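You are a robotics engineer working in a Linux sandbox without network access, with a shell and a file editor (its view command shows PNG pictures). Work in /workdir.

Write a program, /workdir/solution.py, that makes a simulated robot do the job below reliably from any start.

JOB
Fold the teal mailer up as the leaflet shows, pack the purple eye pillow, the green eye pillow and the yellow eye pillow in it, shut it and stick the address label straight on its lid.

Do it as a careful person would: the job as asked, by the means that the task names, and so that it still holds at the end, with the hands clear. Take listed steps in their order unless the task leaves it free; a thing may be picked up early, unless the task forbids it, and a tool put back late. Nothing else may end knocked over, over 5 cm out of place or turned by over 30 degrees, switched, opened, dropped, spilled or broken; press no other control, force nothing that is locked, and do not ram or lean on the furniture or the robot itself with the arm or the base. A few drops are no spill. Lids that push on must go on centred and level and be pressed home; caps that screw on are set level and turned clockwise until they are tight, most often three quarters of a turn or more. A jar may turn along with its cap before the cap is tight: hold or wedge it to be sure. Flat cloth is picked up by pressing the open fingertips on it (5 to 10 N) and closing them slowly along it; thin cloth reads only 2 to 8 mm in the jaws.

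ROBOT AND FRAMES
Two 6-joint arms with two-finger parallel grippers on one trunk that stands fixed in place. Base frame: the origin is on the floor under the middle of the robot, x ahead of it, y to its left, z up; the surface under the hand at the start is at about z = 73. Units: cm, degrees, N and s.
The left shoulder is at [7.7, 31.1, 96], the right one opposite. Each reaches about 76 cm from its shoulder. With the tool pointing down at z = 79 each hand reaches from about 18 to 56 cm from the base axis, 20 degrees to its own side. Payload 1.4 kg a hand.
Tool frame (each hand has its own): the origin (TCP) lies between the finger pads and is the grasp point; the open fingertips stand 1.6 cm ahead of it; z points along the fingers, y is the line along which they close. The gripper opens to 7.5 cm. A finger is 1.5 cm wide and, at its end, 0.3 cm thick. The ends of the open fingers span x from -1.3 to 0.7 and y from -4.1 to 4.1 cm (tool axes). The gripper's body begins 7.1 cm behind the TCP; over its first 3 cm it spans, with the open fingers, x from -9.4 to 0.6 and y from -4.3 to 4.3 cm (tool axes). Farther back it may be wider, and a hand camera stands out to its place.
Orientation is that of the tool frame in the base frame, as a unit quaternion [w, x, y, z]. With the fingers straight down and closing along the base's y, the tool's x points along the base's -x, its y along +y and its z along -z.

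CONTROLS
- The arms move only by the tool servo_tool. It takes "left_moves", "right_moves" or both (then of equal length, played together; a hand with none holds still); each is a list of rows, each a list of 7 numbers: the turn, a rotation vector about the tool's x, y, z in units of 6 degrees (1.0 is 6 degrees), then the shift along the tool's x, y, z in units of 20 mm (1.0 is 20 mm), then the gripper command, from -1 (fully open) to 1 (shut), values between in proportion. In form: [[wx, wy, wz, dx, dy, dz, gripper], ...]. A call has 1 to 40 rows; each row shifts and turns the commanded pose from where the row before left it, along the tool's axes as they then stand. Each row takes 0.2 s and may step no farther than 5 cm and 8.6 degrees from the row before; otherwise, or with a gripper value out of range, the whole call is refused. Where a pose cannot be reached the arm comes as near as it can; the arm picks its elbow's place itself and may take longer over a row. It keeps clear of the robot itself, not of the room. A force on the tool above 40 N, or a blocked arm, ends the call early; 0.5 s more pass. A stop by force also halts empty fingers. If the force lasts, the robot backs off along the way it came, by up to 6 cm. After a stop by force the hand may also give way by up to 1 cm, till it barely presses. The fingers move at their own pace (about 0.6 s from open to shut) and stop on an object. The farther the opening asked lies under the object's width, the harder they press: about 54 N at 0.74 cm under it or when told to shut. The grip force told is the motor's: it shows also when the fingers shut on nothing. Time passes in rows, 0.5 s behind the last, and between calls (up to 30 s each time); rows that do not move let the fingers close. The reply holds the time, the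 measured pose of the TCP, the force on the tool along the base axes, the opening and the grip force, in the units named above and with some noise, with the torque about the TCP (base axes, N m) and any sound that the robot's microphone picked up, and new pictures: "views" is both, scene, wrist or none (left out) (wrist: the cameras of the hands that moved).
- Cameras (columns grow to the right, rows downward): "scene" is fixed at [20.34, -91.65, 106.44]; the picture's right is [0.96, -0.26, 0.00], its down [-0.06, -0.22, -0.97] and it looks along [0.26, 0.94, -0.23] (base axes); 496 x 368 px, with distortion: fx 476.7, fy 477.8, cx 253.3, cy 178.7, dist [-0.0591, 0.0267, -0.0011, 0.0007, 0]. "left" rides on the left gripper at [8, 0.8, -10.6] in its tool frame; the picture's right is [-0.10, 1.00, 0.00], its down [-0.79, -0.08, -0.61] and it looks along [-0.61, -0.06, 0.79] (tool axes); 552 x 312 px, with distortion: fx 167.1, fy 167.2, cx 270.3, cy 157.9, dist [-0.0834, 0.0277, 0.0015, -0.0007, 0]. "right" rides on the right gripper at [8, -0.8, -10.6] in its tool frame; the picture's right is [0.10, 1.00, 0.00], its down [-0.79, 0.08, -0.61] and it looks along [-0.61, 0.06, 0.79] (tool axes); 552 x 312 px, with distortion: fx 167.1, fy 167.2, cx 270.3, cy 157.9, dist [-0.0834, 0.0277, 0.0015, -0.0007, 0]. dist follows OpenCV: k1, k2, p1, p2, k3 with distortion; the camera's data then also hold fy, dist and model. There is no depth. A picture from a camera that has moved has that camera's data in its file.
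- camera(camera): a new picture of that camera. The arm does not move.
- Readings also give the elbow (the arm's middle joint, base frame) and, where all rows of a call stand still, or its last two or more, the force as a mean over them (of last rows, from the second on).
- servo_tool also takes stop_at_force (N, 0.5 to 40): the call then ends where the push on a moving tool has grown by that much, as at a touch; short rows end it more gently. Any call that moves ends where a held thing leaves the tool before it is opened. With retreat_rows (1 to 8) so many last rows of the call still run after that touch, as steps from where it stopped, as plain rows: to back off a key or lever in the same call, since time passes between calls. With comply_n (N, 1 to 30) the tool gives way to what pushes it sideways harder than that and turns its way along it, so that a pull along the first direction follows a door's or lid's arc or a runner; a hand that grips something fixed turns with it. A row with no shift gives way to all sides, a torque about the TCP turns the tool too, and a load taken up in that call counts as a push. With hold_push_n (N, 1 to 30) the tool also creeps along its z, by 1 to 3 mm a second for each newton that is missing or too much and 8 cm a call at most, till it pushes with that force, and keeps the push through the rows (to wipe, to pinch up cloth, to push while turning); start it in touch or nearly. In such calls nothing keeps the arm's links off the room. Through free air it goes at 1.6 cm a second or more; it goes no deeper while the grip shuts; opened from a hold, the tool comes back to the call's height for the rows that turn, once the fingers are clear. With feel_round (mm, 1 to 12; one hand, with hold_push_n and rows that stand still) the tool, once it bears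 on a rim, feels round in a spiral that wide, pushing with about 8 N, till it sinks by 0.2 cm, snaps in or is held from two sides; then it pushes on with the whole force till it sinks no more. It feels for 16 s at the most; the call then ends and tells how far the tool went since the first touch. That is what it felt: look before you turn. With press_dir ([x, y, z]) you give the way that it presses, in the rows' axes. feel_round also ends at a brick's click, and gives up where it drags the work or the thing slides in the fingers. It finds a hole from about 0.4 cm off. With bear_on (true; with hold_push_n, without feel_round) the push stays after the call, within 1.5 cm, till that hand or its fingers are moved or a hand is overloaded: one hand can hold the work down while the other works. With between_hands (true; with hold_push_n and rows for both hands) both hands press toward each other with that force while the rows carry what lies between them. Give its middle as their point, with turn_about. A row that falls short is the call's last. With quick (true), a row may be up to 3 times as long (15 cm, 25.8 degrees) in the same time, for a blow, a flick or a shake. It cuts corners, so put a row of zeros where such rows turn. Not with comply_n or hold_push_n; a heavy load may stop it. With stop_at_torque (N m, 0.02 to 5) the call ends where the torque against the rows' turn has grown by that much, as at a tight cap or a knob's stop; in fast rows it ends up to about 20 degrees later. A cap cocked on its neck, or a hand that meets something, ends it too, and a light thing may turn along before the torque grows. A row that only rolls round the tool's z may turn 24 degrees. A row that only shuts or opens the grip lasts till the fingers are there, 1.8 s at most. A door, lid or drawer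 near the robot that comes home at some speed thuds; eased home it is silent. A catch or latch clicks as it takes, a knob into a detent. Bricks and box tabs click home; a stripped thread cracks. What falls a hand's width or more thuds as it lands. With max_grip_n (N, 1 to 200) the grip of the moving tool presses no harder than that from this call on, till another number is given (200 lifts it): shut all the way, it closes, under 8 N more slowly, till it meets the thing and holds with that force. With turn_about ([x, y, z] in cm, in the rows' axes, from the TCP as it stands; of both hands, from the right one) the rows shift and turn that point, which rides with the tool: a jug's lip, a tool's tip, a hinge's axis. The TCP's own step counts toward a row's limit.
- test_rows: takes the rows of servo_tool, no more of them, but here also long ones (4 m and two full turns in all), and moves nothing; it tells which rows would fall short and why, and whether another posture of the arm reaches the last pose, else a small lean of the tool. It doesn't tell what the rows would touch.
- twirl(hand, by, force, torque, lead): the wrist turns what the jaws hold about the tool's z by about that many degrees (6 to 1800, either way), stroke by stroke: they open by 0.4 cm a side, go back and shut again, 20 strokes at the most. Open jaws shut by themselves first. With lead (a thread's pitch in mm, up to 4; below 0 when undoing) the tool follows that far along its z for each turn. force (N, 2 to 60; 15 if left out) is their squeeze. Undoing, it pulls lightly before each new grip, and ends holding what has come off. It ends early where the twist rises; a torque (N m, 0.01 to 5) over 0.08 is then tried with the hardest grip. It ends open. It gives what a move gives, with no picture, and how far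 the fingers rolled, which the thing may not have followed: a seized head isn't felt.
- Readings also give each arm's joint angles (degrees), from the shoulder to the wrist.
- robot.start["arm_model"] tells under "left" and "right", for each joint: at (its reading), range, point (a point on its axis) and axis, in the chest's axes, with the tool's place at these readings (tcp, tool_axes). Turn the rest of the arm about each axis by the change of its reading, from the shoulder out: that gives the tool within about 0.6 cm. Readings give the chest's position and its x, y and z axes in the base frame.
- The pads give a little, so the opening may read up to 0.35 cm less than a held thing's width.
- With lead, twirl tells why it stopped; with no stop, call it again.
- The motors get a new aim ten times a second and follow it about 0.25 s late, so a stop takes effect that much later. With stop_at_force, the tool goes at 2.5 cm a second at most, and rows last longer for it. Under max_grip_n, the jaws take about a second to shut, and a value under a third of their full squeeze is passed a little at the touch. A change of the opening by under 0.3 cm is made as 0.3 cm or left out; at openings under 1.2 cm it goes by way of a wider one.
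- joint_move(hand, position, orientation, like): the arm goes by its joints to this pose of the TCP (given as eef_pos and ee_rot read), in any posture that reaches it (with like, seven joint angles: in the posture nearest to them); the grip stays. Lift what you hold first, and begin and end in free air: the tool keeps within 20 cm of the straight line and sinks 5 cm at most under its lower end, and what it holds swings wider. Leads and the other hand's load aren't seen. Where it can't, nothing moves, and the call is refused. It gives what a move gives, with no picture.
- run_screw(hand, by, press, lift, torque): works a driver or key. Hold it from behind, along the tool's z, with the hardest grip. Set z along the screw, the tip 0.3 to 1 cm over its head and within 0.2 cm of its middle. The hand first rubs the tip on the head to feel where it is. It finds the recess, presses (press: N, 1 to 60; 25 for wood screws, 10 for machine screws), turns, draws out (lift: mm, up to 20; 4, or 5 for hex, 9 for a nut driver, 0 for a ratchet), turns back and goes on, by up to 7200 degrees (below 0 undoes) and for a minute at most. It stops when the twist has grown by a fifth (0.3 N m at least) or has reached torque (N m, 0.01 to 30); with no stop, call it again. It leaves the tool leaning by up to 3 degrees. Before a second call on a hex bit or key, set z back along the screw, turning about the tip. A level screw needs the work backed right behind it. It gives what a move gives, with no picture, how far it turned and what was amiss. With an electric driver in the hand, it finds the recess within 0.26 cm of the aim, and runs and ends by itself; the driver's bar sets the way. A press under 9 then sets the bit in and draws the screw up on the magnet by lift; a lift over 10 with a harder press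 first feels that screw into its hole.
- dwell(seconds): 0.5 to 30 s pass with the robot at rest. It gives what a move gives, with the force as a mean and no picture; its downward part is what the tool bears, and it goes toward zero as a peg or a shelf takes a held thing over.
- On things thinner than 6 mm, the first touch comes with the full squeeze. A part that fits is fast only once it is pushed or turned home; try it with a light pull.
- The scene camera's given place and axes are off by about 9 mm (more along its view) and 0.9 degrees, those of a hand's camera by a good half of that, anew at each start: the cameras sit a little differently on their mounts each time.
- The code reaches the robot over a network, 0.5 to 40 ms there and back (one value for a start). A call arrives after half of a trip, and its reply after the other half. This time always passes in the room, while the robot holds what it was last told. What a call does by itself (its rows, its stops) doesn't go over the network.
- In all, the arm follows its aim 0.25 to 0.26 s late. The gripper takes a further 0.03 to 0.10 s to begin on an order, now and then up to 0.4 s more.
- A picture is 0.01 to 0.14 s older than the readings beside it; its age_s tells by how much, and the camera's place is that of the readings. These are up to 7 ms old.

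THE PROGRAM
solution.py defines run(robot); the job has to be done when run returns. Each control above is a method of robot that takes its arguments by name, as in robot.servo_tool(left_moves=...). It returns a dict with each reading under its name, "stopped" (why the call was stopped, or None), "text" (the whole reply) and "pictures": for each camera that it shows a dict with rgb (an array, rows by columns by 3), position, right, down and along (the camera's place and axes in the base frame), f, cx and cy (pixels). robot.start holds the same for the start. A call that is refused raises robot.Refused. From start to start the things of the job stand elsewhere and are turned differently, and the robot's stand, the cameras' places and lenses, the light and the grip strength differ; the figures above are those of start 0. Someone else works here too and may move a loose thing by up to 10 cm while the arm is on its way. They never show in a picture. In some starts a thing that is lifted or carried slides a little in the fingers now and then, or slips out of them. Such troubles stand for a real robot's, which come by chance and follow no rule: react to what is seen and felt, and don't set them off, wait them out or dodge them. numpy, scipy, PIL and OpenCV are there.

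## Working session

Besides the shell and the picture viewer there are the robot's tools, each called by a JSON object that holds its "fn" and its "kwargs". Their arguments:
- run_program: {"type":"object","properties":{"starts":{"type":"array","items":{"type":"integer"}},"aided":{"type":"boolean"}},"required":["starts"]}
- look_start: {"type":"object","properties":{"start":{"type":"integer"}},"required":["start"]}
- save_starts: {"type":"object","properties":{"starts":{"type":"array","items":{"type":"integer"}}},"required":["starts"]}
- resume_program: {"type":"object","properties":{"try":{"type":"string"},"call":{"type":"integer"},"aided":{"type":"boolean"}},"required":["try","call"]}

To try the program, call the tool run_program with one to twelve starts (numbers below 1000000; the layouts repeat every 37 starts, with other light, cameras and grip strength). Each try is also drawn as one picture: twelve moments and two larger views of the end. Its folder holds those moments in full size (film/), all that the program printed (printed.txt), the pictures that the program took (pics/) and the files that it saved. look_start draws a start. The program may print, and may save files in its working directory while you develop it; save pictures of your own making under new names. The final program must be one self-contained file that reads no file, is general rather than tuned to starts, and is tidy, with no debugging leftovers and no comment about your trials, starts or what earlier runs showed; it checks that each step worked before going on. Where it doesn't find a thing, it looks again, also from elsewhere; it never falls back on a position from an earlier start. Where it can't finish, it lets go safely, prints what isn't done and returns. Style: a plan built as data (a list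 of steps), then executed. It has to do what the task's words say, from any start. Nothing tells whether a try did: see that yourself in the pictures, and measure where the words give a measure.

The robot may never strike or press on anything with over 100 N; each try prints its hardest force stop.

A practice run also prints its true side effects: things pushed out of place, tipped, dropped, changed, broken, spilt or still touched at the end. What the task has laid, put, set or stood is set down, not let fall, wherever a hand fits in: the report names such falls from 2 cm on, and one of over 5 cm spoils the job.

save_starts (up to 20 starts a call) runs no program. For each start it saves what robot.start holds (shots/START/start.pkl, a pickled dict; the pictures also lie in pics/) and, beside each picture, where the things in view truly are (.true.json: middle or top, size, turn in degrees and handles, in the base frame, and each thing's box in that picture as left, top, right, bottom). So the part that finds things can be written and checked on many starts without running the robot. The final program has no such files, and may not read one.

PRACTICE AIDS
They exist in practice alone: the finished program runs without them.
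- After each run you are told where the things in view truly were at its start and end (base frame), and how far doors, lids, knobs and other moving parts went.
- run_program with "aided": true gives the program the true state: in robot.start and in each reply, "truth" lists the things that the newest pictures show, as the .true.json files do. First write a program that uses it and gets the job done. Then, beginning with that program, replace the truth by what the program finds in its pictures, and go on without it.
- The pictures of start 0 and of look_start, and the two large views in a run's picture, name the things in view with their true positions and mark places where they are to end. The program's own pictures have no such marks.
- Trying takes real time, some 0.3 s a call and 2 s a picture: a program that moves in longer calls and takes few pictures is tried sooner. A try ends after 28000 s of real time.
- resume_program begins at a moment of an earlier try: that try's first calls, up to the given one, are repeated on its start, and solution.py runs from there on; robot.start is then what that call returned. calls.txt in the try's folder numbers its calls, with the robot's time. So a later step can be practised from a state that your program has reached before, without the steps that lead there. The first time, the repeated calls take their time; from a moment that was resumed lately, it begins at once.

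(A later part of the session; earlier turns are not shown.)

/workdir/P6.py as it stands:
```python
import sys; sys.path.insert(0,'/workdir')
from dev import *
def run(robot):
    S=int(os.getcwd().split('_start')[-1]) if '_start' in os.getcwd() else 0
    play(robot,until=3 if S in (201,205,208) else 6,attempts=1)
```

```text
truly, at the start (base frame, cm): teal mailer middle [36.3, 3.8, 73.1], turned -73.0 degrees; eye pillow middle [31.7, 41.1, 73.9], turned 156.0 degrees; teal mailer inside top [36.7, 4.0, 73.3], turned -73.0 degrees; eye pillow middle [44.2, 46.1, 73.9], turned 35.0 degrees; eye pillow middle [64.2, 37.3, 73.9], turned -163.0 degrees; address label middle [56.3, -27.4, 80.5], turned -70.0 degrees; guide rod middle [38.4, -53.0, 75.0], turned -90.0 degrees; tear bar middle [33.5, -53.0, 75.4], turned -90.0 degrees; teal mailer left inner wall middle [30.0, 24.1, 73.1], turned to 0.0 degrees (shut 90.0, open 0.0); bar holder middle [35.7, -53.0, 74.0], turned -90.0 degrees; cheek plate middle [51.7, -49.6, 76.4], turned -90.0 degrees; teal mailer left wall top middle [31.1, 20.7, 73.1], turned to 0.0 degrees (shut 90.0, open 0.0); cheek plate middle [51.7, -53.2, 76.4], turned -90.0 degrees; teal mailer left outer wall middle [32.1, 17.3, 73.1], turned to 0.0 degrees (shut 90.0, open 0.0); cheek plate middle [51.7, -56.8, 76.4], turned 90.0 degrees; cheek holder middle [51.7, -55.0, 73.7], turned -90.0 degrees
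truly, at the end (base frame, cm): address label middle [45.7, -2.7, 79.6], turned -90.0 degrees; tear bar middle [33.5, -53.0, 75.4], turned -90.0 degrees; guide rod middle [38.4, -53.0, 75.0], turned -90.0 degrees; teal mailer left wall top middle [42.4, 12.1, 79.7], turned to 87.1 degrees (shut 90.0, open 0.0); bar holder middle [35.7, -53.0, 74.0], turned -90.0 degrees; teal mailer left outer wall middle [42.3, 12.4, 76.4], turned to 89.6 degrees (shut 90.0, open 0.0); teal mailer left inner wall middle [42.5, 11.7, 76.5], turned to 92.2 degrees (shut 90.0, open 0.0); cheek plate middle [51.7, -49.6, 76.4], turned -90.0 degrees; teal mailer right wall top middle [46.6, -8.5, 79.7], turned to 89.1 degrees (shut 90.0, open 0.0); foam insert middle [41.7, 58.5, 75.3], turned -89.0 degrees; teal mailer right outer wall middle [46.7, -8.8, 76.4], turned to 89.6 degrees (shut 90.0, open 0.0); cheek plate middle [51.7, -53.2, 76.4], turned -90.0 degrees; teal mailer right inner wall middle [46.6, -8.1, 76.5], turned to 90.3 degrees (shut 90.0, open 0.0); label feeder middle [59.8, -26.1, 76.7], turned -70.0 degrees; cheek plate middle [51.7, -56.8, 76.4], turned 90.0 degrees; cheek holder middle [51.7, -55.0, 73.7], turned -90.0 degrees
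truly, parts that move: teal mailer left inner wall turns from 90 (shut) to 0 (open) degrees: 0 at the start, 0 to 110.8 on the way, 92.2 at the end; teal mailer left wall top turns from 90 (shut) to 0 (open) degrees: 0 at the start, 0 to 99.5 on the way, 87.1 at the end; teal mailer left outer wall turns from 90 (shut) to 0 (open) degrees: 0 at the start, 0 to 90.4 on the way, 89.6 at the end; teal mailer left back ear turns from 90 (shut) to 0 (open) degrees: 0 at the start, -31.3 to 161.8 on the way, 89.6 at the end; teal mailer right inner wall turns from 90 (shut) to 0 (open) degrees: 0 at the start, 0 to 110.9 on the way, 90.3 at the end; teal mailer left front ear turns from 90 (shut) to 0 (open) degrees: -0 at the start, -0 to 166.2 on the way, 89.6 at the end; teal mailer right front ear turns from 90 (shut) to 0 (open) degrees: -0 at the start, -0.2 to 166.3 on the way, 89.6 at the end; teal mailer front wall turns from 90 (shut) to 0 (open) degrees: 0 at the start, 0 to 89.5 on the way, 89.4 at the end
Could not stick the label on: the label is askew. Not done: stick the label on, take the hands away.

start 260: the program ran to its end; ended at 880 s after 556 calls; force stops 0; side effects: none; picture: runs/140_start260/film.png
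truly, at the start (base frame, cm): teal mailer middle [40.3, 2.3, 73.1], turned -110.0 degrees; eye pillow middle [28.4, 28.6, 73.9], turned 62.0 degrees; teal mailer inside top [40.7, 2.1, 73.3], turned -110.0 degrees; eye pillow middle [48.8, 37.5, 73.9], turned 46.0 degrees; eye pillow middle [66.5, 40.5, 73.9], turned 167.0 degrees; address label middle [50.6, -32.2, 80.5], turned -66.0 degrees; teal mailer right front ear middle [26.5, -7.0, 73.1], turned to -0.0 degrees (shut 90.0, open 0.0); teal mailer right outer wall middle [35.4, -10.9, 73.1], turned to 0.0 degrees (shut 90.0, open 0.0); teal mailer left front ear middle [35.8, 18.3, 73.1], turned to -0.0 degrees (shut 90.0, open 0.0); teal mailer right wall top middle [34.2, -14.3, 73.1], turned to 0.0 degrees (shut 90.0, open 0.0); teal mailer front wall middle [31.0, 5.7, 73.1], turned to 0.0 degrees (shut 90.0, open 0.0); teal mailer right inner wall middle [32.9, -17.6, 73.1], turned to 0.0 degrees (shut 90.0, open 0.0); teal mailer left inner wall middle [47.7, 22.2, 73.1], turned to 0.0 degrees (shut 90.0, open 0.0); teal mailer left wall top middle [46.4, 18.9, 73.1], turned to 0.0 degrees (shut 90.0, open 0.0); teal mailer left outer wall middle [45.2, 15.5, 73.1], turned to 0.0 degrees (shut 90.0, open 0.0); teal mailer right back ear middle [44.8, -13.8, 73.1], turned to 0.0 degrees (shut 90.0, open 0.0)
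truly, at the end (base frame, cm): address label middle [45.9, 0.2, 79.6], turned -77.0 degrees; tear bar middle [33.5, -53.0, 75.4], turned -90.0 degrees; teal mailer left wall top middle [42.7, 12.6, 79.7], turned to 88.9 degrees (shut 90.0, open 0.0); guide rod middle [38.4, -53.0, 75.0], turned -90.0 degrees; bar holder middle [35.7, -53.0, 74.0], turned -90.0 degrees; teal mailer left outer wall middle [42.6, 12.9, 76.4], turned to 89.6 degrees (shut 90.0, open 0.0); label feeder middle [54.1, -30.7, 76.7], turned -66.0 degrees; teal mailer left inner wall middle [42.8, 12.2, 76.5], turned to 90.5 degrees (shut 90.0, open 0.0); cheek plate middle [51.7, -49.6, 76.4], turned -90.0 degrees; foam insert middle [41.7, 58.5, 75.3], turned -89.0 degrees; teal mailer right wall top middle [47.5, -7.9, 79.7], turned to 87.2 degrees (shut 90.0, open 0.0); cheek plate middle [51.7, -53.2, 76.4], turned -90.0 degrees; teal mailer right outer wall middle [47.6, -8.3, 76.4], turned to 89.5 degrees (shut 90.0, open 0.0); teal mailer right inner wall middle [47.4, -7.6, 76.5], turned to 92.1 degrees (shut 90.0, open 0.0); cheek plate middle [51.7, -56.8, 76.4], turned 90.0 degrees; cheek holder middle [51.7, -55.0, 73.7], turned -90.0 degrees
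truly, parts that move: teal mailer right front ear turns from 90 (shut) to 0 (open) degrees: -0 at the start, -0 to 164.7 on the way, 89.6 at the end; teal mailer right outer wall turns from 90 (shut) to 0 (open) degrees: 0 at the start, -0.1 to 90.3 on the way, 89.5 at the end; teal mailer left front ear turns from 90 (shut) to 0 (open) degrees: -0 at the start, -0 to 168.5 on the way, 89.6 at the end; teal mailer right wall top turns from 90 (shut) to 0 (open) degrees: 0 at the start, 0 to 98.1 on the way, 87.2 at the end; teal mailer front wall turns from 90 (shut) to 0 (open) degrees: 0 at the start, 0 to 89.4 on the way, 89.2 at the end; teal mailer right inner wall turns from 90 (shut) to 0 (open) degrees: 0 at the start, 0 to 110.4 on the way, 92.1 at the end; teal mailer left inner wall turns from 90 (shut) to 0 (open) degrees: 0 at the start, 0 to 111.7 on the way, 90.5 at the end; teal mailer left wall top turns from 90 (shut) to 0 (open) degrees: 0 at the start, -0.1 to 98.1 on the way, 88.9 at the end
The mailer is folded, packed, shut and labelled.

start 265: the program ran to its end; ended at 239 s after 165 calls; force stops 0; side effects: none; picture: runs/140_start265/film.png
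truly, at the start (base frame, cm): teal mailer middle [41.7, -7.8, 73.1], turned -90.0 degrees; eye pillow middle [42.8, 34.2, 73.9], turned -160.0 degrees; teal mailer inside top [42.1, -7.8, 73.3], turned -90.0 degrees; eye pillow middle [65.3, 34.1, 73.9], turned -139.0 degrees; eye pillow middle [59.8, 18.2, 73.9], turned 54.0 degrees; address label middle [59.2, -32.6, 80.5], turned -110.0 degrees; teal mailer front wall middle [31.8, -7.8, 73.1], turned to 0.0 degrees (shut 90.0, open 0.0); teal mailer right front ear middle [31.9, -21.2, 73.1], turned to -0.0 degrees (shut 90.0, open 0.0); teal mailer right outer wall middle [41.7, -21.9, 73.1], turned to 0.0 degrees (shut 90.0, open 0.0); teal mailer right wall top middle [41.7, -25.5, 73.1], turned to 0.0 degrees (shut 90.0, open 0.0); teal mailer left front ear middle [31.9, 5.7, 73.1], turned to -0.0 degrees (shut 90.0, open 0.0); teal mailer right inner wall middle [41.7, -29.0, 73.1], turned to 0.0 degrees (shut 90.0, open 0.0); teal mailer back wall middle [51.6, -7.8, 73.1], turned to -0.0 degrees (shut 90.0, open 0.0); teal mailer left outer wall middle [41.7, 6.3, 73.1], turned to 0.0 degrees (shut 90.0, open 0.0); teal mailer right back ear middle [51.5, -21.3, 73.1], turned to 0.0 degrees (shut 90.0, open 0.0); foam insert middle [46.7, 48.5, 75.3], turned -89.0 degrees
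truly, at the end (base frame, cm): teal mailer middle [37.0, -4.2, 73.2], turned -100.0 degrees; eye pillow middle [43.2, 38.2, 73.9], turned 180.0 degrees; teal mailer inside top [37.4, -4.2, 73.3], turned -100.0 degrees; eye pillow middle [65.3, 34.1, 73.9], turned -139.0 degrees; eye pillow middle [51.5, 38.6, 73.9], turned 0.0 degrees; address label middle [59.2, -32.6, 80.5], turned -110.0 degrees; teal mailer right inner wall middle [33.1, -25.0, 73.2], turned to -0.0 degrees (shut 90.0, open 0.0); teal mailer right wall top middle [33.8, -21.5, 73.2], turned to 0.5 degrees (shut 90.0, open 0.0); teal mailer right outer wall middle [34.4, -18.0, 73.2], turned to -0.0 degrees (shut 90.0, open 0.0); teal mailer right front ear middle [24.9, -15.6, 73.2], turned to 0.1 degrees (shut 90.0, open 0.0); teal mailer left inner wall middle [40.9, 16.7, 73.2], turned to -0.0 degrees (shut 90.0, open 0.0); teal mailer right back ear middle [44.2, -19.2, 73.2], turned to 0.1 degrees (shut 90.0, open 0.0); foam insert middle [46.7, 48.5, 75.3], turned -89.0 degrees; teal mailer left wall top middle [40.2, 13.2, 73.2], turned to 0.6 degrees (shut 90.0, open 0.0); teal mailer left front ear middle [29.9, 10.9, 73.2], turned to 0.1 degrees (shut 90.0, open 0.0); teal mailer left outer wall middle [39.6, 9.7, 73.2], turned to 0.0 degrees (shut 90.0, open 0.0)
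truly, parts that move: teal mailer front wall turns from 90 (shut) to 0 (open) degrees: 0 at the start, 0 to 0.1 on the way, 0.1 at the end; teal mailer right front ear turns from 90 (shut) to 0 (open) degrees: -0 at the start, -0 to 0.1 on the way, 0.1 at the end; teal mailer right outer wall turns from 90 (shut) to 0 (open) degrees: 0 at the start, 0 to 0 on the way, -0 at the end; teal mailer right wall top turns from 90 (shut) to 0 (open) degrees: 0 at the start, 0 to 0.6 on the way, 0.5 at the end; teal mailer left front ear turns from 90 (shut) to 0 (open) degrees: -0 at the start, -0 to 0.1 on the way, 0.1 at the end; teal mailer right inner wall turns from 90 (shut) to 0 (open) degrees: 0 at the start, 0 to 0 on the way, -0 at the end; teal mailer back wall turns from 90 (shut) to 0 (open) degrees: -0 at the start, -0.1 to -0 on the way, -0 at the end; teal mailer left outer wall turns from 90 (shut) to 0 (open) degrees: 0 at the start, 0 to 0.1 on the way, 0 at the end
Could not raise the back wall: stopped in row 9 (left hand): the arm was blocked (hand on something outside); the commanded pose is now the measured one. Not done: raise the back wall, crease the back wall, slide the mailer back, fold the front and the right side, fold the left side, pack the purple eye pillow, pack the green eye pillow, pack the yellow eye pillow, fold the flaps of the lid, tuck the lid in, press the lid home, stick the label on, take the hands away.
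```

```bash
cd /workdir; cp solution.py old/solution_140.py; grep TROUBLE /tmp/dry3.txt | cut -c1-200; grep -n "def prise" -A112 src/8b_fold.py; for s in 233 265; do ls runs/140_start$s/pics | grep png | tail -32 | sed 's/_\(.\).*/\1/' | tr '\n' ' '; echo; done
```

```text
75:    def prise(self, name, u, v, length, tilts, turn, enough):
76-        """Raise a panel on the left so far that a finger gets under it."""
77-        def make(tilt):
78-            return flat_pinch(self.card, u, v, length, self.card.ori(tilt), min(7.5, length + 1.3))
79-
80-        def pressed(tilt):
81-            return [rolled(self.card, make(tilt), a).but(F=-14 * EZ) for a in (0, turn)]
82-
83-        for _ in range(5):
84-            if self.bent(name, enough):
85-                return
86-            (tilt,), _ = self.choose(LEFT, pressed, tilts)
87-            self.approach(LEFT, lambda: make(tilt).but(9 * EZ))
88-            raised = self.pinch_up(LEFT, make(tilt), length, turn)
89-            self.check(LEFT, {name: .55 * turn - 6 if raised else self.card.angle[name]}, doubt=6)
90-        self.require_bent(name, enough)
91-
92-    def lay_straight(self):
93-        """Press on the flat card with both hands and draw it to its site."""
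94-        def make(card, h, u, v, tilt):
95-            return pin(card, u, SIDE[h] * v, tilt, SIDE[h] * 10)
96-
97-        def stroke(h, *place):
98-            start, end = (make(card, h, *place) for card in (self.card, there))
99-            force = 12 * ((end.p - start.p) / max(norm(end.p - start.p), 2) * .55 - EZ)
100-            return [start.but(2 * EZ), start, start.but(F=-12 * EZ), start.but(F=force), end.but(F=force),
101-                    end.but(F=-6 * EZ), end, end.but(9 * EZ)]
102-
103-        def stops(h, *place):
104-            return [way.but(x * EX) for way in stroke(h, *place)[3:5] for x in (0, 2.5)]
105-
106-        there = self.card.copy(self.sites['flat'])
107-        for _ in range(4):
108-            if self.lies_at('flat'):
109-                return
110-            places = {h: self.choose(h, lambda *place: stops(h, *place), (0, -4, 4, 9), (14, 8), (-15, -30, 0, 12))[0]
111-                      for h in HANDS}
112-            self.go(LEFT, make(self.card, LEFT, *places[LEFT]).but(9 * EZ))
113-            self.approach(RIGHT, lambda: make(self.card, RIGHT, *places[RIGHT]).but(9 * EZ))
114-            ways = {h: stroke(h, *places[h]) for h in HANDS}
115-            self.driver.move({h: ways[h][:1] for h in HANDS}, speed=15)
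116-            self.driver.move({h: ways[h][1:-1] for h in HANDS}, speed=5, turn=12)
117-            self.driver.move({h: ways[h][-1:] for h in HANDS}, speed=15)
118-            before, self.card = self.card.place(), there
119-            if not self.look(*HANDS, places=np.linspace(before, there.place(), 4)[:3]):
120-                self.inspect(*HANDS)
121-        self.require(self.lies_at('flat', 2), 'the mailer does not follow the hands')
122-
123-    def onto_lid(self):
124-        self.approach(LEFT, lambda: round_lid(self.card, self.card.angle['back'])[0])
125-        self.move(LEFT, *round_lid(self.card, self.card.angle['back']))
126-
127-    def off_lid(self, a):
128-        far, near = round_lid(self.card, a)
129-        self.move(LEFT, near, hold=1)
130-        self.move(LEFT, far)
131-
132-    def raise_back(self):
133-        """Get under the left wing and lift the lid, and the back wall with it, right over."""
134-        self.hold_down(-3.4, -8.4, (-10, -50), 20)
135-        self.approach(LEFT, lambda: under_wing(self.card, 16.7).but(9 * EZ))
136-        self.move(LEFT, under_wing(self.card, 16.7), under_wing(self.card, 11), speed=6)
137-        self.move(LEFT, under_lid(self.card, 8), hold=3)
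138-        self.move(LEFT, *(under_lid(self.card, a) for a in (16, 25, 35, 45, 55)), speed=6)
139-        over = [under_lid(self.card, a) for a in range(66, 147, 10)]
140-        self.move(LEFT, *over[:None if self.rooms(LEFT, over[-1:])[0] > -1.2 else -1], speed=8)
141-        self.move(LEFT, *(under_lid(self.card, a, 70) for a in (115, 100, 85, 70)), speed=8)
142-        self.off_lid(68)
143-        self.lift(RIGHT, 11 * EZ)
144-        self.check(LEFT, {'back': 69, 'lid': 0, 'left wing': 15}, 45)
145-
146-    def crease_back(self):
147-        """Press the back wall nearly flat, so that it springs back to nearly upright."""
148-        self.hold_down(-5.2, -14.8, (5, -35), 22)
149-        a = min(self.card.angle['back'] - 10, 65)
150-        self.go(LEFT, behind_wall(self.card, a, 180, out=8))
151-        self.move(LEFT, behind_wall(self.card, a, 180), *(behind_wall(self.card, a, 72) for a in range(70, 141, 10)),
152-                  speed=8)
153-        for a, push in ((148, 5), (152, 11), (156, 16)):
154-            self.move(LEFT, behind_wall(self.card, a, 0, push), speed=4, hold=2)
155-        self.move(LEFT, *(behind_wall(self.card, a, 90) for a in (145, 132, 119, 106, 93, 80, 72)),
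156-                  behind_wall(self.card, 72, 180, out=8), speed=9)
157-        self.lift(RIGHT, 11 * EZ)
158-        self.expect({'left back ear': -12, 'right back ear': -12, 'right wing': -4}, 6)
159-        self.check(LEFT, {'back': 80}, 72, doubt=6)
160-
161-    def carry_by_lid(self):
162-        self.onto_lid()
163-        a = self.card.angle['back']
164-        way = under_lid(self.card, a, 180, 0, 0)
165-        self.move(LEFT, way.but(o=2.5, at=tip(.9)))
166-        self.move(LEFT, way, hold=2, grip=200)
167-        self.require_grip(LEFT, 'lid')
168-        self.shift(LEFT, 'front')
169-        self.require_grip(LEFT, 'lid')
170-        self.off_lid(a)
171-        self.check(LEFT, {'back': a}, 65, doubt=4)
172-
173-    def over_front(self):
174-        """The right hand's rear finger comes to stand on the base, with the other one before the front wall."""
175-        self.approach(RIGHT, lambda: wall_clamp(self.card, 7.5, 0, -5.9).but(11 * EZ))
176-        way = wall_clamp(self.card, 7.5, 0, -5.9)
177-        self.move(RIGHT, way.but(4.5 * EZ), way.but(EZ), way, way.but(F=-11 * EZ), speed=14)
178-
179-    def raise_front(self):
180-        """Lift the front wall by its left ear, and hand it over to the right hand."""
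181-        self.prise('left front ear', -9.5, 10.5, 6.02, (0, -10), 40, 9)
182-        self.go(LEFT, ear_handle(self.card, 0, 2.2, 5).but(7 * EZ))
183-        self.hold_down(.5, -6, (-22, -25), 21)
184-        self.look(LEFT, aim=LEFT)
185-        self.move(LEFT, *(ear_handle(self.card, 0, 2.2, out).but(.5 * EZ) for out in (5, 0)))
186-        self.move(LEFT, ear_handle(self.card, 0), hold=4, grip=15)
187-        self.require_grip(LEFT, 'front ear')
173s 183l 184s 186l 187s 195l 196r 197s 200l 201r 202s 205l 206r 207s 210l 211r 212s 215l 216r 217s 220l 221r 222s 225l 226r 227s 230l 231r 232s 238l 239r 240s 
046r 050r 053r 055r 057r 060l 061r 062s 065l 080l 098r 099s 104l 105r 106s 108l 109s 126l 127r 128s 130l 131s 152l 153r 154s 156l 157s 171l 172r 173s 175l 176s 
```

```bash
cd /workdir && python3 - <<'E'
import cv2,numpy as np
T=[cv2.imread(f'runs/140_start{s}/film.png')[200:600] for s in (233,265)]
cv2.imwrite('v/a.png',np.vstack(T))
E
```

```text
(no output)
```

View /workdir/v/a.png

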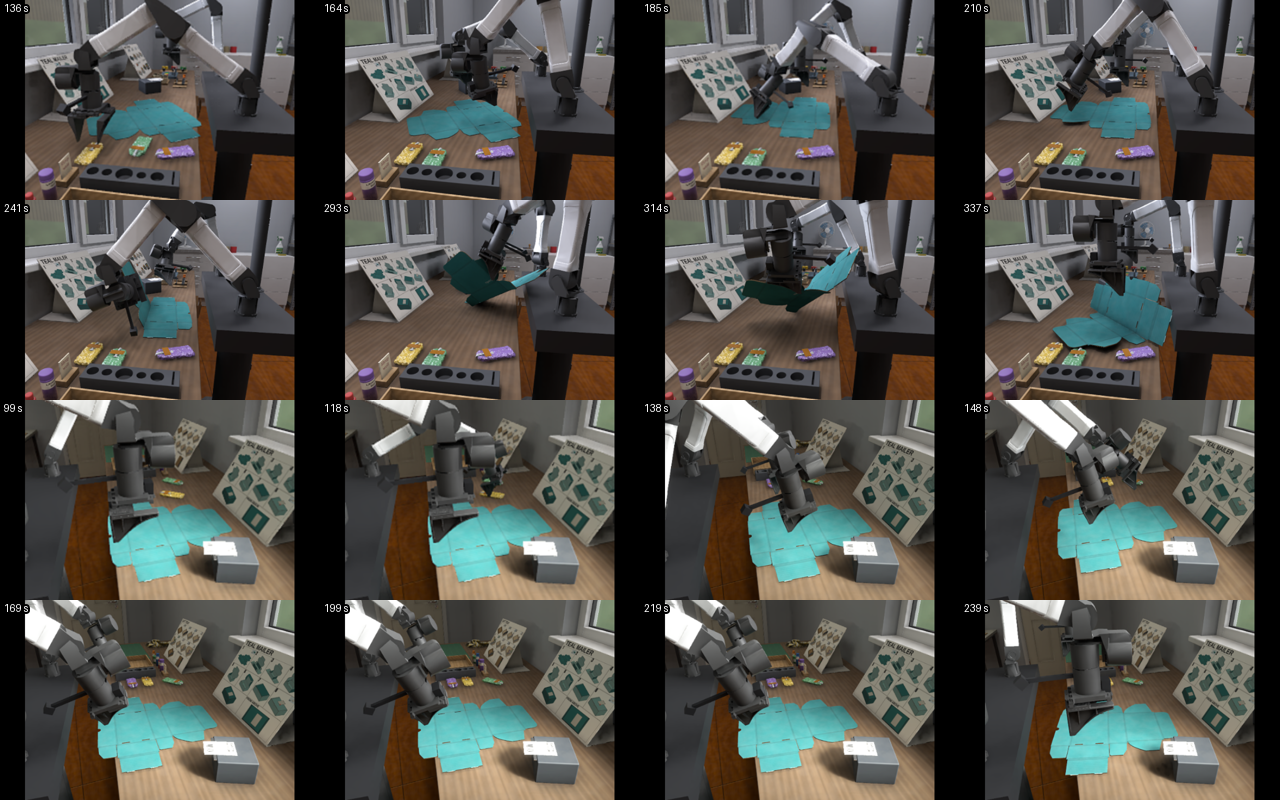

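```bash
cd /workdir && ls runs/140_start233/pics | grep png | sed -n 38,60p | sed 's/_\(.\).*/\1/' | tr '\n' ' '; python3 - <<'E'
import cv2,numpy as np,glob
def sheet(d,names,f,cols=4):
    T=[]
    for n in names.split():
        p=glob.glob(f'/workdir/runs/{d}/pics/{int(n[:-1]):03d}_{n[-1]}*.png')[0]; im=cv2.imread(p)
        im=cv2.resize(im[60:340] if 'scene' in p else im,(400,226),interpolation=cv2.INTER_AREA); cv2.putText(im,n,(5,18),0,.6,(0,255,255),2); T.append(im)
    T+=[T[0]*0]*(-len(T)%cols); cv2.imwrite(f,np.vstack([np.hstack(T[i:i+cols]) for i in range(0,len(T),cols)]))
sheet('140_start233','172l 173s 183l 184s 186l 187s 195l 197s','v/a.png')
E
sed -n 150,185p runs/140_start233/calls.txt | awk '{printf "%s:%s%s ",$1,$2,substr($4,1,1)}'; echo; sed -n 100,165p runs/140_start265/calls.txt | awk '{printf "%s:%s%s ",$1,$2,substr($4,1,1)}'
```

```text
116s 121l 122r 123s 125l 126s 135l 136s 138l 139s 151l 152s 154r 155s 158l 159s 169l 170s 172r 173s 183l 184s 186l 150:243.1c 151:247.0s 152:251.4s 153:256.2s 154:257.7s 155:259.2s 156:260.8s 157:265.9s 158:269.3s 159:269.3c 160:269.3c 161:275.6s 162:275.6c 163:275.6c 164:278.1s 165:279.4s 166:280.5s 167:281.2s 168:283.2s 169:287.9s 170:289.3s 171:289.3c 172:289.4c 173:289.4c 174:292.0s 175:293.4s 176:293.4c 177:293.4c 178:293.4c 179:296.9s 180:298.9s 181:298.9c 182:298.9c 183:299.0c 184:302.9s 185:304.7s 
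100:161.9j 101:162.6j 102:163.3s 103:164.7s 104:166.2s 105:168.0s 106:169.3s 107:169.3c 108:169.3c 109:169.4c 110:171.7s 111:171.7c 112:171.8c 113:173.2s 114:174.0s 115:174.7s 116:175.4s 117:177.8s 118:180.1s 119:181.4s 120:183.3s 121:186.8d 122:188.5s 123:191.6s 124:193.1d 125:193.8j 126:194.5j 127:195.2s 128:196.8s 129:198.5s 130:199.3s 131:199.3c 132:199.3c 133:199.3c 134:201.7s 135:201.7c 136:201.7c 137:203.2s 138:205.5s 139:207.8s 140:210.2s 141:211.7d 142:212.4j 143:213.2j 144:213.9s 145:215.2s 146:216.8s 147:218.5s 148:219.3s 149:219.3c 150:219.3c 151:219.3c 152:221.7s 153:221.7c 154:221.8c 155:223.2s 156:225.6s 157:228.4s 158:229.9d 159:230.7j 160:231.4j 161:232.1s 162:233.4s 163:235.0s 164:237.3s 165:238.9s Traceback (most recent call last):
  File "<stdin>", line 8, in <module>
  File "<stdin>", line 5, in sheet
IndexError: list index out of range
```

View /workdir/v/a.png

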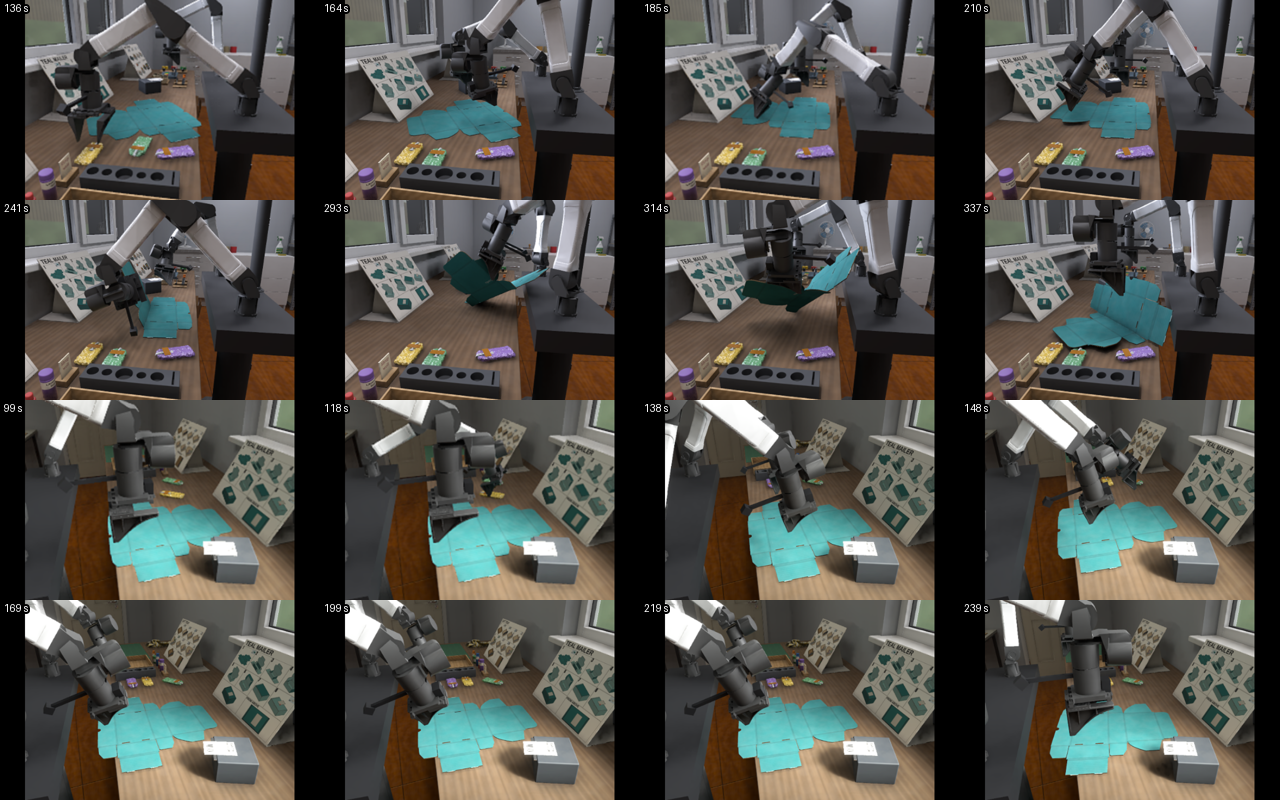

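```bash
cd /workdir && cat > sh2.py <<'E'
"""sh2.py cols RUN_S 12l 13s ... RUN_S ... -> v/a.png"""
import cv2,numpy as np,glob,sys
cols=int(sys.argv[1]); T=[]
for n in sys.argv[2:]:
    if '_' in n: d=n.replace('_','_start'); continue
    p=glob.glob(f'/workdir/runs/{d}/pics/{int(n[:-1]):03d}_{n[-1]}*.png')[0]; im=cv2.imread(p)
    im=cv2.resize(im[60:340] if 'scene' in p else im,(400,226),interpolation=cv2.INTER_AREA); cv2.putText(im,n,(5,18),0,.6,(0,255,255),2); T.append(im)
T+=[T[0]*0]*(-len(T)%cols); cv2.imwrite('/workdir/v/a.png',np.vstack([np.hstack(T[i:i+cols]) for i in range(0,len(T),cols)]))
E
python3 sh2.py 4 140_233 169l 170s 172r 173s 183l 184s 186l 187s 195l 197s 140_265 108l 130l 156l 157s 175l 176s
```

```text
(no output)
```

View /workdir/v/a.png

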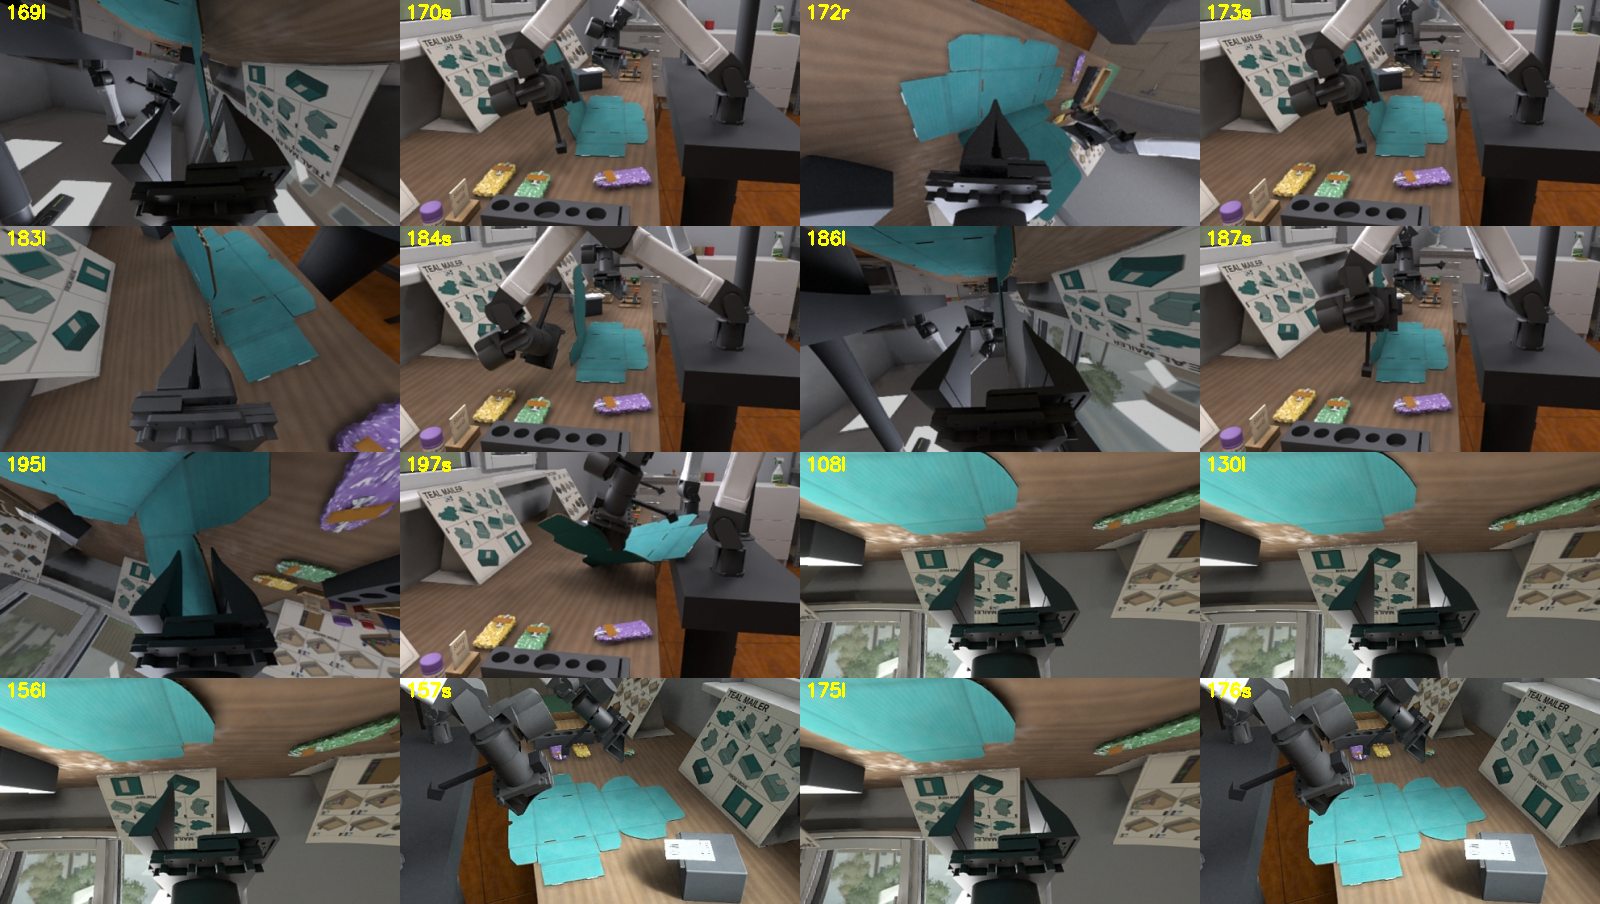

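```bash
cd /workdir && sed -n 1,74p src/8b_fold.py; grep -n "def under_lid" -A22 src/7a_poses.py; grep -n "    def move" -A62 src/2_arms.py | cut -d- -f2- ; cat P6.py | tail -3 | cut -c1-300; (cat P6.py | sed 's/^RUN,UNTIL.*//'; ) > /dev/null; cat S.sh
```

```text
# ---------------------------------------------------------------- folding the tray

class Folder(Surveyor):
    """Folds the walls. A step that finds its work done already returns at once."""

    def __init__(self, robot):
        super().__init__(robot)
        self.clicks_before, self.back_aim = {}, 89.5

    def bent(self, name, angle):
        return self.card.angle[name] >= angle

    def check(self, h, angles, *least, doubt=10):
        """Look whether the creases rest at about these angles, and at least at those given after them."""
        self.expect(angles, doubt, {name: self.card.angle[name] for name in angles})
        self.see_card(h)
        for name, low in zip(angles, least):
            self.require_bent(name, low)

    def lies_at(self, part, slack=1):
        return (np.abs(self.sites[part] - self.card.place()) < slack * vec(1.5, 1.5, 4)).all()

    def shift(self, h, part):
        """Slide the card, which the hand holds, to the site for a part of the work."""
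        if self.lies_at(part):
            return
        moved, way = self.card.copy(self.sites[part]), self.way[h]
        goal = way.turned(self.card.centre, rot(EZ, moved.yaw - self.card.yaw)).but(moved.centre - self.card.centre)
        self.move(h, goal, speed=5, turn=12)
        self.card = moved

    def slide(self, h, part, force):
        """Ease the pressure on the card, shift it and press it down again."""
        self.move(h, self.way[h].but(F=-EZ))
        self.shift(h, part)
        self.move(h, self.way[h].but(F=-force * EZ))

    def hold_down(self, u, v, tilts, force):
        def make():
            inward = max(self.edge + 1.5 - self.card.at(u, v)[0], 0)
            ways = [pin(self.card, u + inward, v, *tilts, roll) for roll in (0, 5, 10, 15, 20)]
            return self.choose(RIGHT, lambda way: [way.but(F=-force * EZ)], ways)[0][0]

        self.approach(RIGHT, lambda: make().but(11 * EZ))
        way = make()
        self.move(RIGHT, way.but(1.2 * EZ), way.but(.6 * EZ), way, way.but(F=-force * EZ), speed=15)

    def pinch_up(self, h, way, length, turn):
        """Pinch a flat panel between its crease and its edge and roll the hand; False if the edge slips off."""
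        def standing(p, o):
            return way.but(p=p, at=vec(way.at[0], np.sign(way.at[1]) * (o / 2 + .15), way.at[2]))

        out = unit(way.R[:, 1] * (1, 1, 0)) * -np.sign(way.at[1])
        axis, p = np.cross(out, EZ), way.p + out * (way.o - length - .6)
        self.move(h, way.but(2 * EZ), way.but(EZ), speed=15)
        self.driver.settle(h, .2)
        self.move(h, way, way.but(F=-13 * EZ, T=-.3 * axis), speed=4, hold=1)
        self.move(h, standing(p, length - .1).but(o=0, F=-13 * EZ, T=-.3 * axis), hold=8, grip=8)
        held = self.gap(h, length - .2)
        p = self.driver.point(h, standing(p, held).at)
        for a, give in ((14, .8), (turn, 1.5)):
            if self.gap(h, held) > max(held - give, length - 1.5):
                self.move(h, standing(p, held).but(R=rot(axis, a) @ way.R, o=0, F=-14 * EZ), turn=20)
        if self.gap(h, held) < max(held, length - .5) - 1.5:
            self.lift(h, 2 * EZ)
            self.move(h, way.but(5 * EZ), grip=200)
            return False
        self.driver.wait(3)
        way = standing(p - .3 * out, 7.5).but(o=7.5, F=-4 * EZ)
        self.move(h, way.but(R=self.way[h].R), hold=1, grip=200)
        self.move(h, way, way.but(F=-12 * EZ))
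        self.lift(h, 8 * EZ)
        return True

20:def under_lid(card, a, rest=0, o=None, du=None):
21-    """The left hand's lower finger bears the lid while the back wall stands at a degrees."""
22-    along, behind = card.towards(cosd(a), 0, sind(a)), lambda a: card.towards(sind(a), 0, -cosd(a))
23-    r, o = ramp(a, 8, 12, 25, 9, 100, 9, 135, 9.8), (.7 if a < 60 else 2.5) if o is None else o
24-    du = ramp(a, 10, -.2, 40, -.25, 70, -.3, 90, -.3, 115, -.12, 145, -.1) if du is None else du
25-    wrist = card.towards(du, 1, ramp(a, 10, .4, 25, .3, 60, .25, 90, .3, 115, .35, 145, .42))
26-    p = card.at(6.65, ramp(a, 8, 10.5, 25, 8.6, 70, 8.6, 100, 8.9), .15) + r * along + .3 * behind(a)
27-    R = frame(-wrist, y=behind(a - ramp(a, 90, 0, 115, 15)))
28-    return Way(p, R, o, tip(o / 2 + .15), -behind(a) * crease(a, 21, rest) / r)
29-
30-
31-def under_wing(card, v):
32-    return under_lid(card, 3, o=3).slack(p=card.at(19, v, .4))
33-
34-
35-def round_lid(card, a):
36-    """Open fingers on either side of the lid, and the way there."""
37-    way = under_lid(card, a, du=0).slack(o=6, at=tip(1.1))
38-    return [way.but(card.towards(0, 8, 2.4)), way]
39-
40-
41-def behind_wall(card, a, rest=0, push=0, out=0):
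42-    """Shut fingers behind the lid and, farther over, behind the back wall itself."""
246:    def move(self, ways, speed=10, turn=35, hold=0, grip=None):
        """Move one hand, or both together, through a waypoint or a list of them."""
        ways = {h: w if isinstance(w, list) else [w] for h, w in ways.items()}
        goals = {h: g + g[-1:] * hold for h, g in self.goals(ways, speed, turn).items()}
        for _ in range(6):
            stop, done = self.play(goals, {'max_grip_n': grip} if grip else {})
            if not stop:
                self.command.update({h: g[-1][:2] for h, g in goals.items()})
                return self.synchronise(*self.adrift)
            if 'held thing' not in stop:
                break
            # Card that slides through the fingers on purpose ends the call too: play the remaining rows.
            goals = {h: g[done:] for h, g in goals.items()}
            self.command.update({h: g[0][:2] for h, g in goals.items()})
            self.synchronise(*HANDS)
        self.wait(1)
        for h in HANDS:
            self.restart(h, self.way[h].o)
        self.synchronise(*HANDS)
        raise Trouble(stop)

    def play(self, goals, options):
        """Gives the reason, if the rows were cut short, and the goal at which that was."""
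        rows, serves = self.rows(goals)
        for first in range(0, len(serves), 40):
            part = {h + '_moves': r[first:first + 40] for h, r in rows.items()}
            reply = self.heard(self.robot.servo_tool(**part, **options))
            stop = reply['stopped'] or ('a pose is out of reach' if 'out of reach' in reply['text'] else '')
            if stop:
                row = re.search(r'row (\d+)', stop)
                return stop, serves[min(first + int(row[1]) - 1 if row else first, len(serves) - 1)]
        return None, None

    def synchronise(self, *hands):
        """Rows are steps from the commanded pose, which is unknown after a stop: give that pose outright."""
        for h in hands:
            p, R = self.command[h]
            try:
                self.heard(self.robot.joint_move(hand=h, position=p.tolist(), like=self.last[h + '_joint angles'],
                                                 orientation=np.roll(Rotation.from_matrix(R).as_quat(), 1).tolist()))
                self.adrift.discard(h)
            except self.robot.Refused:
                self.adrift.add(h)

    def settle(self, h, tolerance=.15):
        """Trim away what the hand has come to rest off its waypoint, unless something holds it off."""
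        way = self.way[h]
        for _ in range(3):
            miss, twist = self.arm[h].miss(self.q(h), Way(*self.arm[h].true(self.aim[h])))
            if miss < tolerance and twist < 6 * tolerance or norm(self.force(h)) > 22:
                break
            self.trim[h] = self.trim[h] + self.aim[h] - self.q(h)
            self.move({h: way.but()})


def run(robot):
    S=int(os.getcwd().split('_start')[-1]) if '_start' in os.getcwd() else 0
    play(robot,until=3 if S in (201,205,208) else 6,attempts=1)
# S.sh run : one line per start + troubles
for d in /workdir/runs/$1_start*; do echo "== ${d##*_}"; grep -E "^\[|TROUBLE|STOP|GAVE|Error|!!|force\[|short" $d/log.txt | awk '/^\[/{last=$0; if($0~/END/)print; next} {if(last!=""){print last; last=""} print}' | sed 's/  */ /g; s/ (the readings.*//; s/the force on the tool passed its limit at//; s/stopped in //' | cut -c1-${W:-130}; done
```

```bash
cd /workdir; ls; wc -l src/*; cat P6.py | tail -20; cat S.sh
```

```text
K.sh
L.sh
P.py
P6.py
R.py
S.sh
X.py
Y.py
Z.py
__pycache__
ba.py
bk.py
box.py
build.py
cal.py
cal2.py
cam.py
colfit.py
core.py
crop.py
design.py
dev.py
dp.py
dry.py
dry2.py
dry3.py
dryall.sh
e1.py
e2.py
e3.py
e4.py
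e5.py
e6.py
ed.py
edge.py
ex.py
fit.py
fitk.py
flat.py
ft.py
ft2.py
kin.py
labtrack.py
last.sh
lay.py
lb.py
lg.sh
lib.py
lk.py
lt.py
m1.py
m2.py
mk.py
mock.py
mont.py
old
ops.py
pics
pins.py
poses.pkl
pp.py
prog.py
refit.py
rs.py
runs
sh2.py
shots
show.py
solution.py
src
st.py
start0
surv.txt
sv.py
sv2.py
t1.py
t10.py
t11.py
t12.py
t13.py
t14.py
t15.py
t16.py
t17.py
t18.py
t19.py
t2.py
t20.py
t21.py
t22.py
t3.py
t4.py
t5.py
t6.py
t7.py
t8.py
t9.py
tab.py
tab2.py
tc.py
tips.py
tl.py
tp.py
tq.py
ts.py
tt.py
v
viz.py
world.py
   127 src/1_geometry.py
   300 src/2_arms.py
   123 src/3_card.py
   268 src/4_sight.py
   116 src/5_eyes.py
   144 src/6_things.py
   290 src/7a_poses.py
   191 src/7b_moves.py
   248 src/8a_survey.py
   380 src/8b_fold.py
   241 src/8c_finish.py
    68 src/9_plan.py
  2496 total
import sys; sys.path.insert(0,'/workdir')
from dev import *
def run(robot):
    S=int(os.getcwd().split('_start')[-1]) if '_start' in os.getcwd() else 0
    play(robot,until=3 if S in (201,205,208) else 6,attempts=1)
# S.sh run : one line per start + troubles
for d in /workdir/runs/$1_start*; do echo "== ${d##*_}"; grep -E "^\[|TROUBLE|STOP|GAVE|Error|!!|force\[|short" $d/log.txt | awk '/^\[/{last=$0; if($0~/END/)print; next} {if(last!=""){print last; last=""} print}' | sed 's/  */ /g; s/ (the readings.*//; s/the force on the tool passed its limit at//; s/stopped in //' | cut -c1-${W:-130}; done
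```

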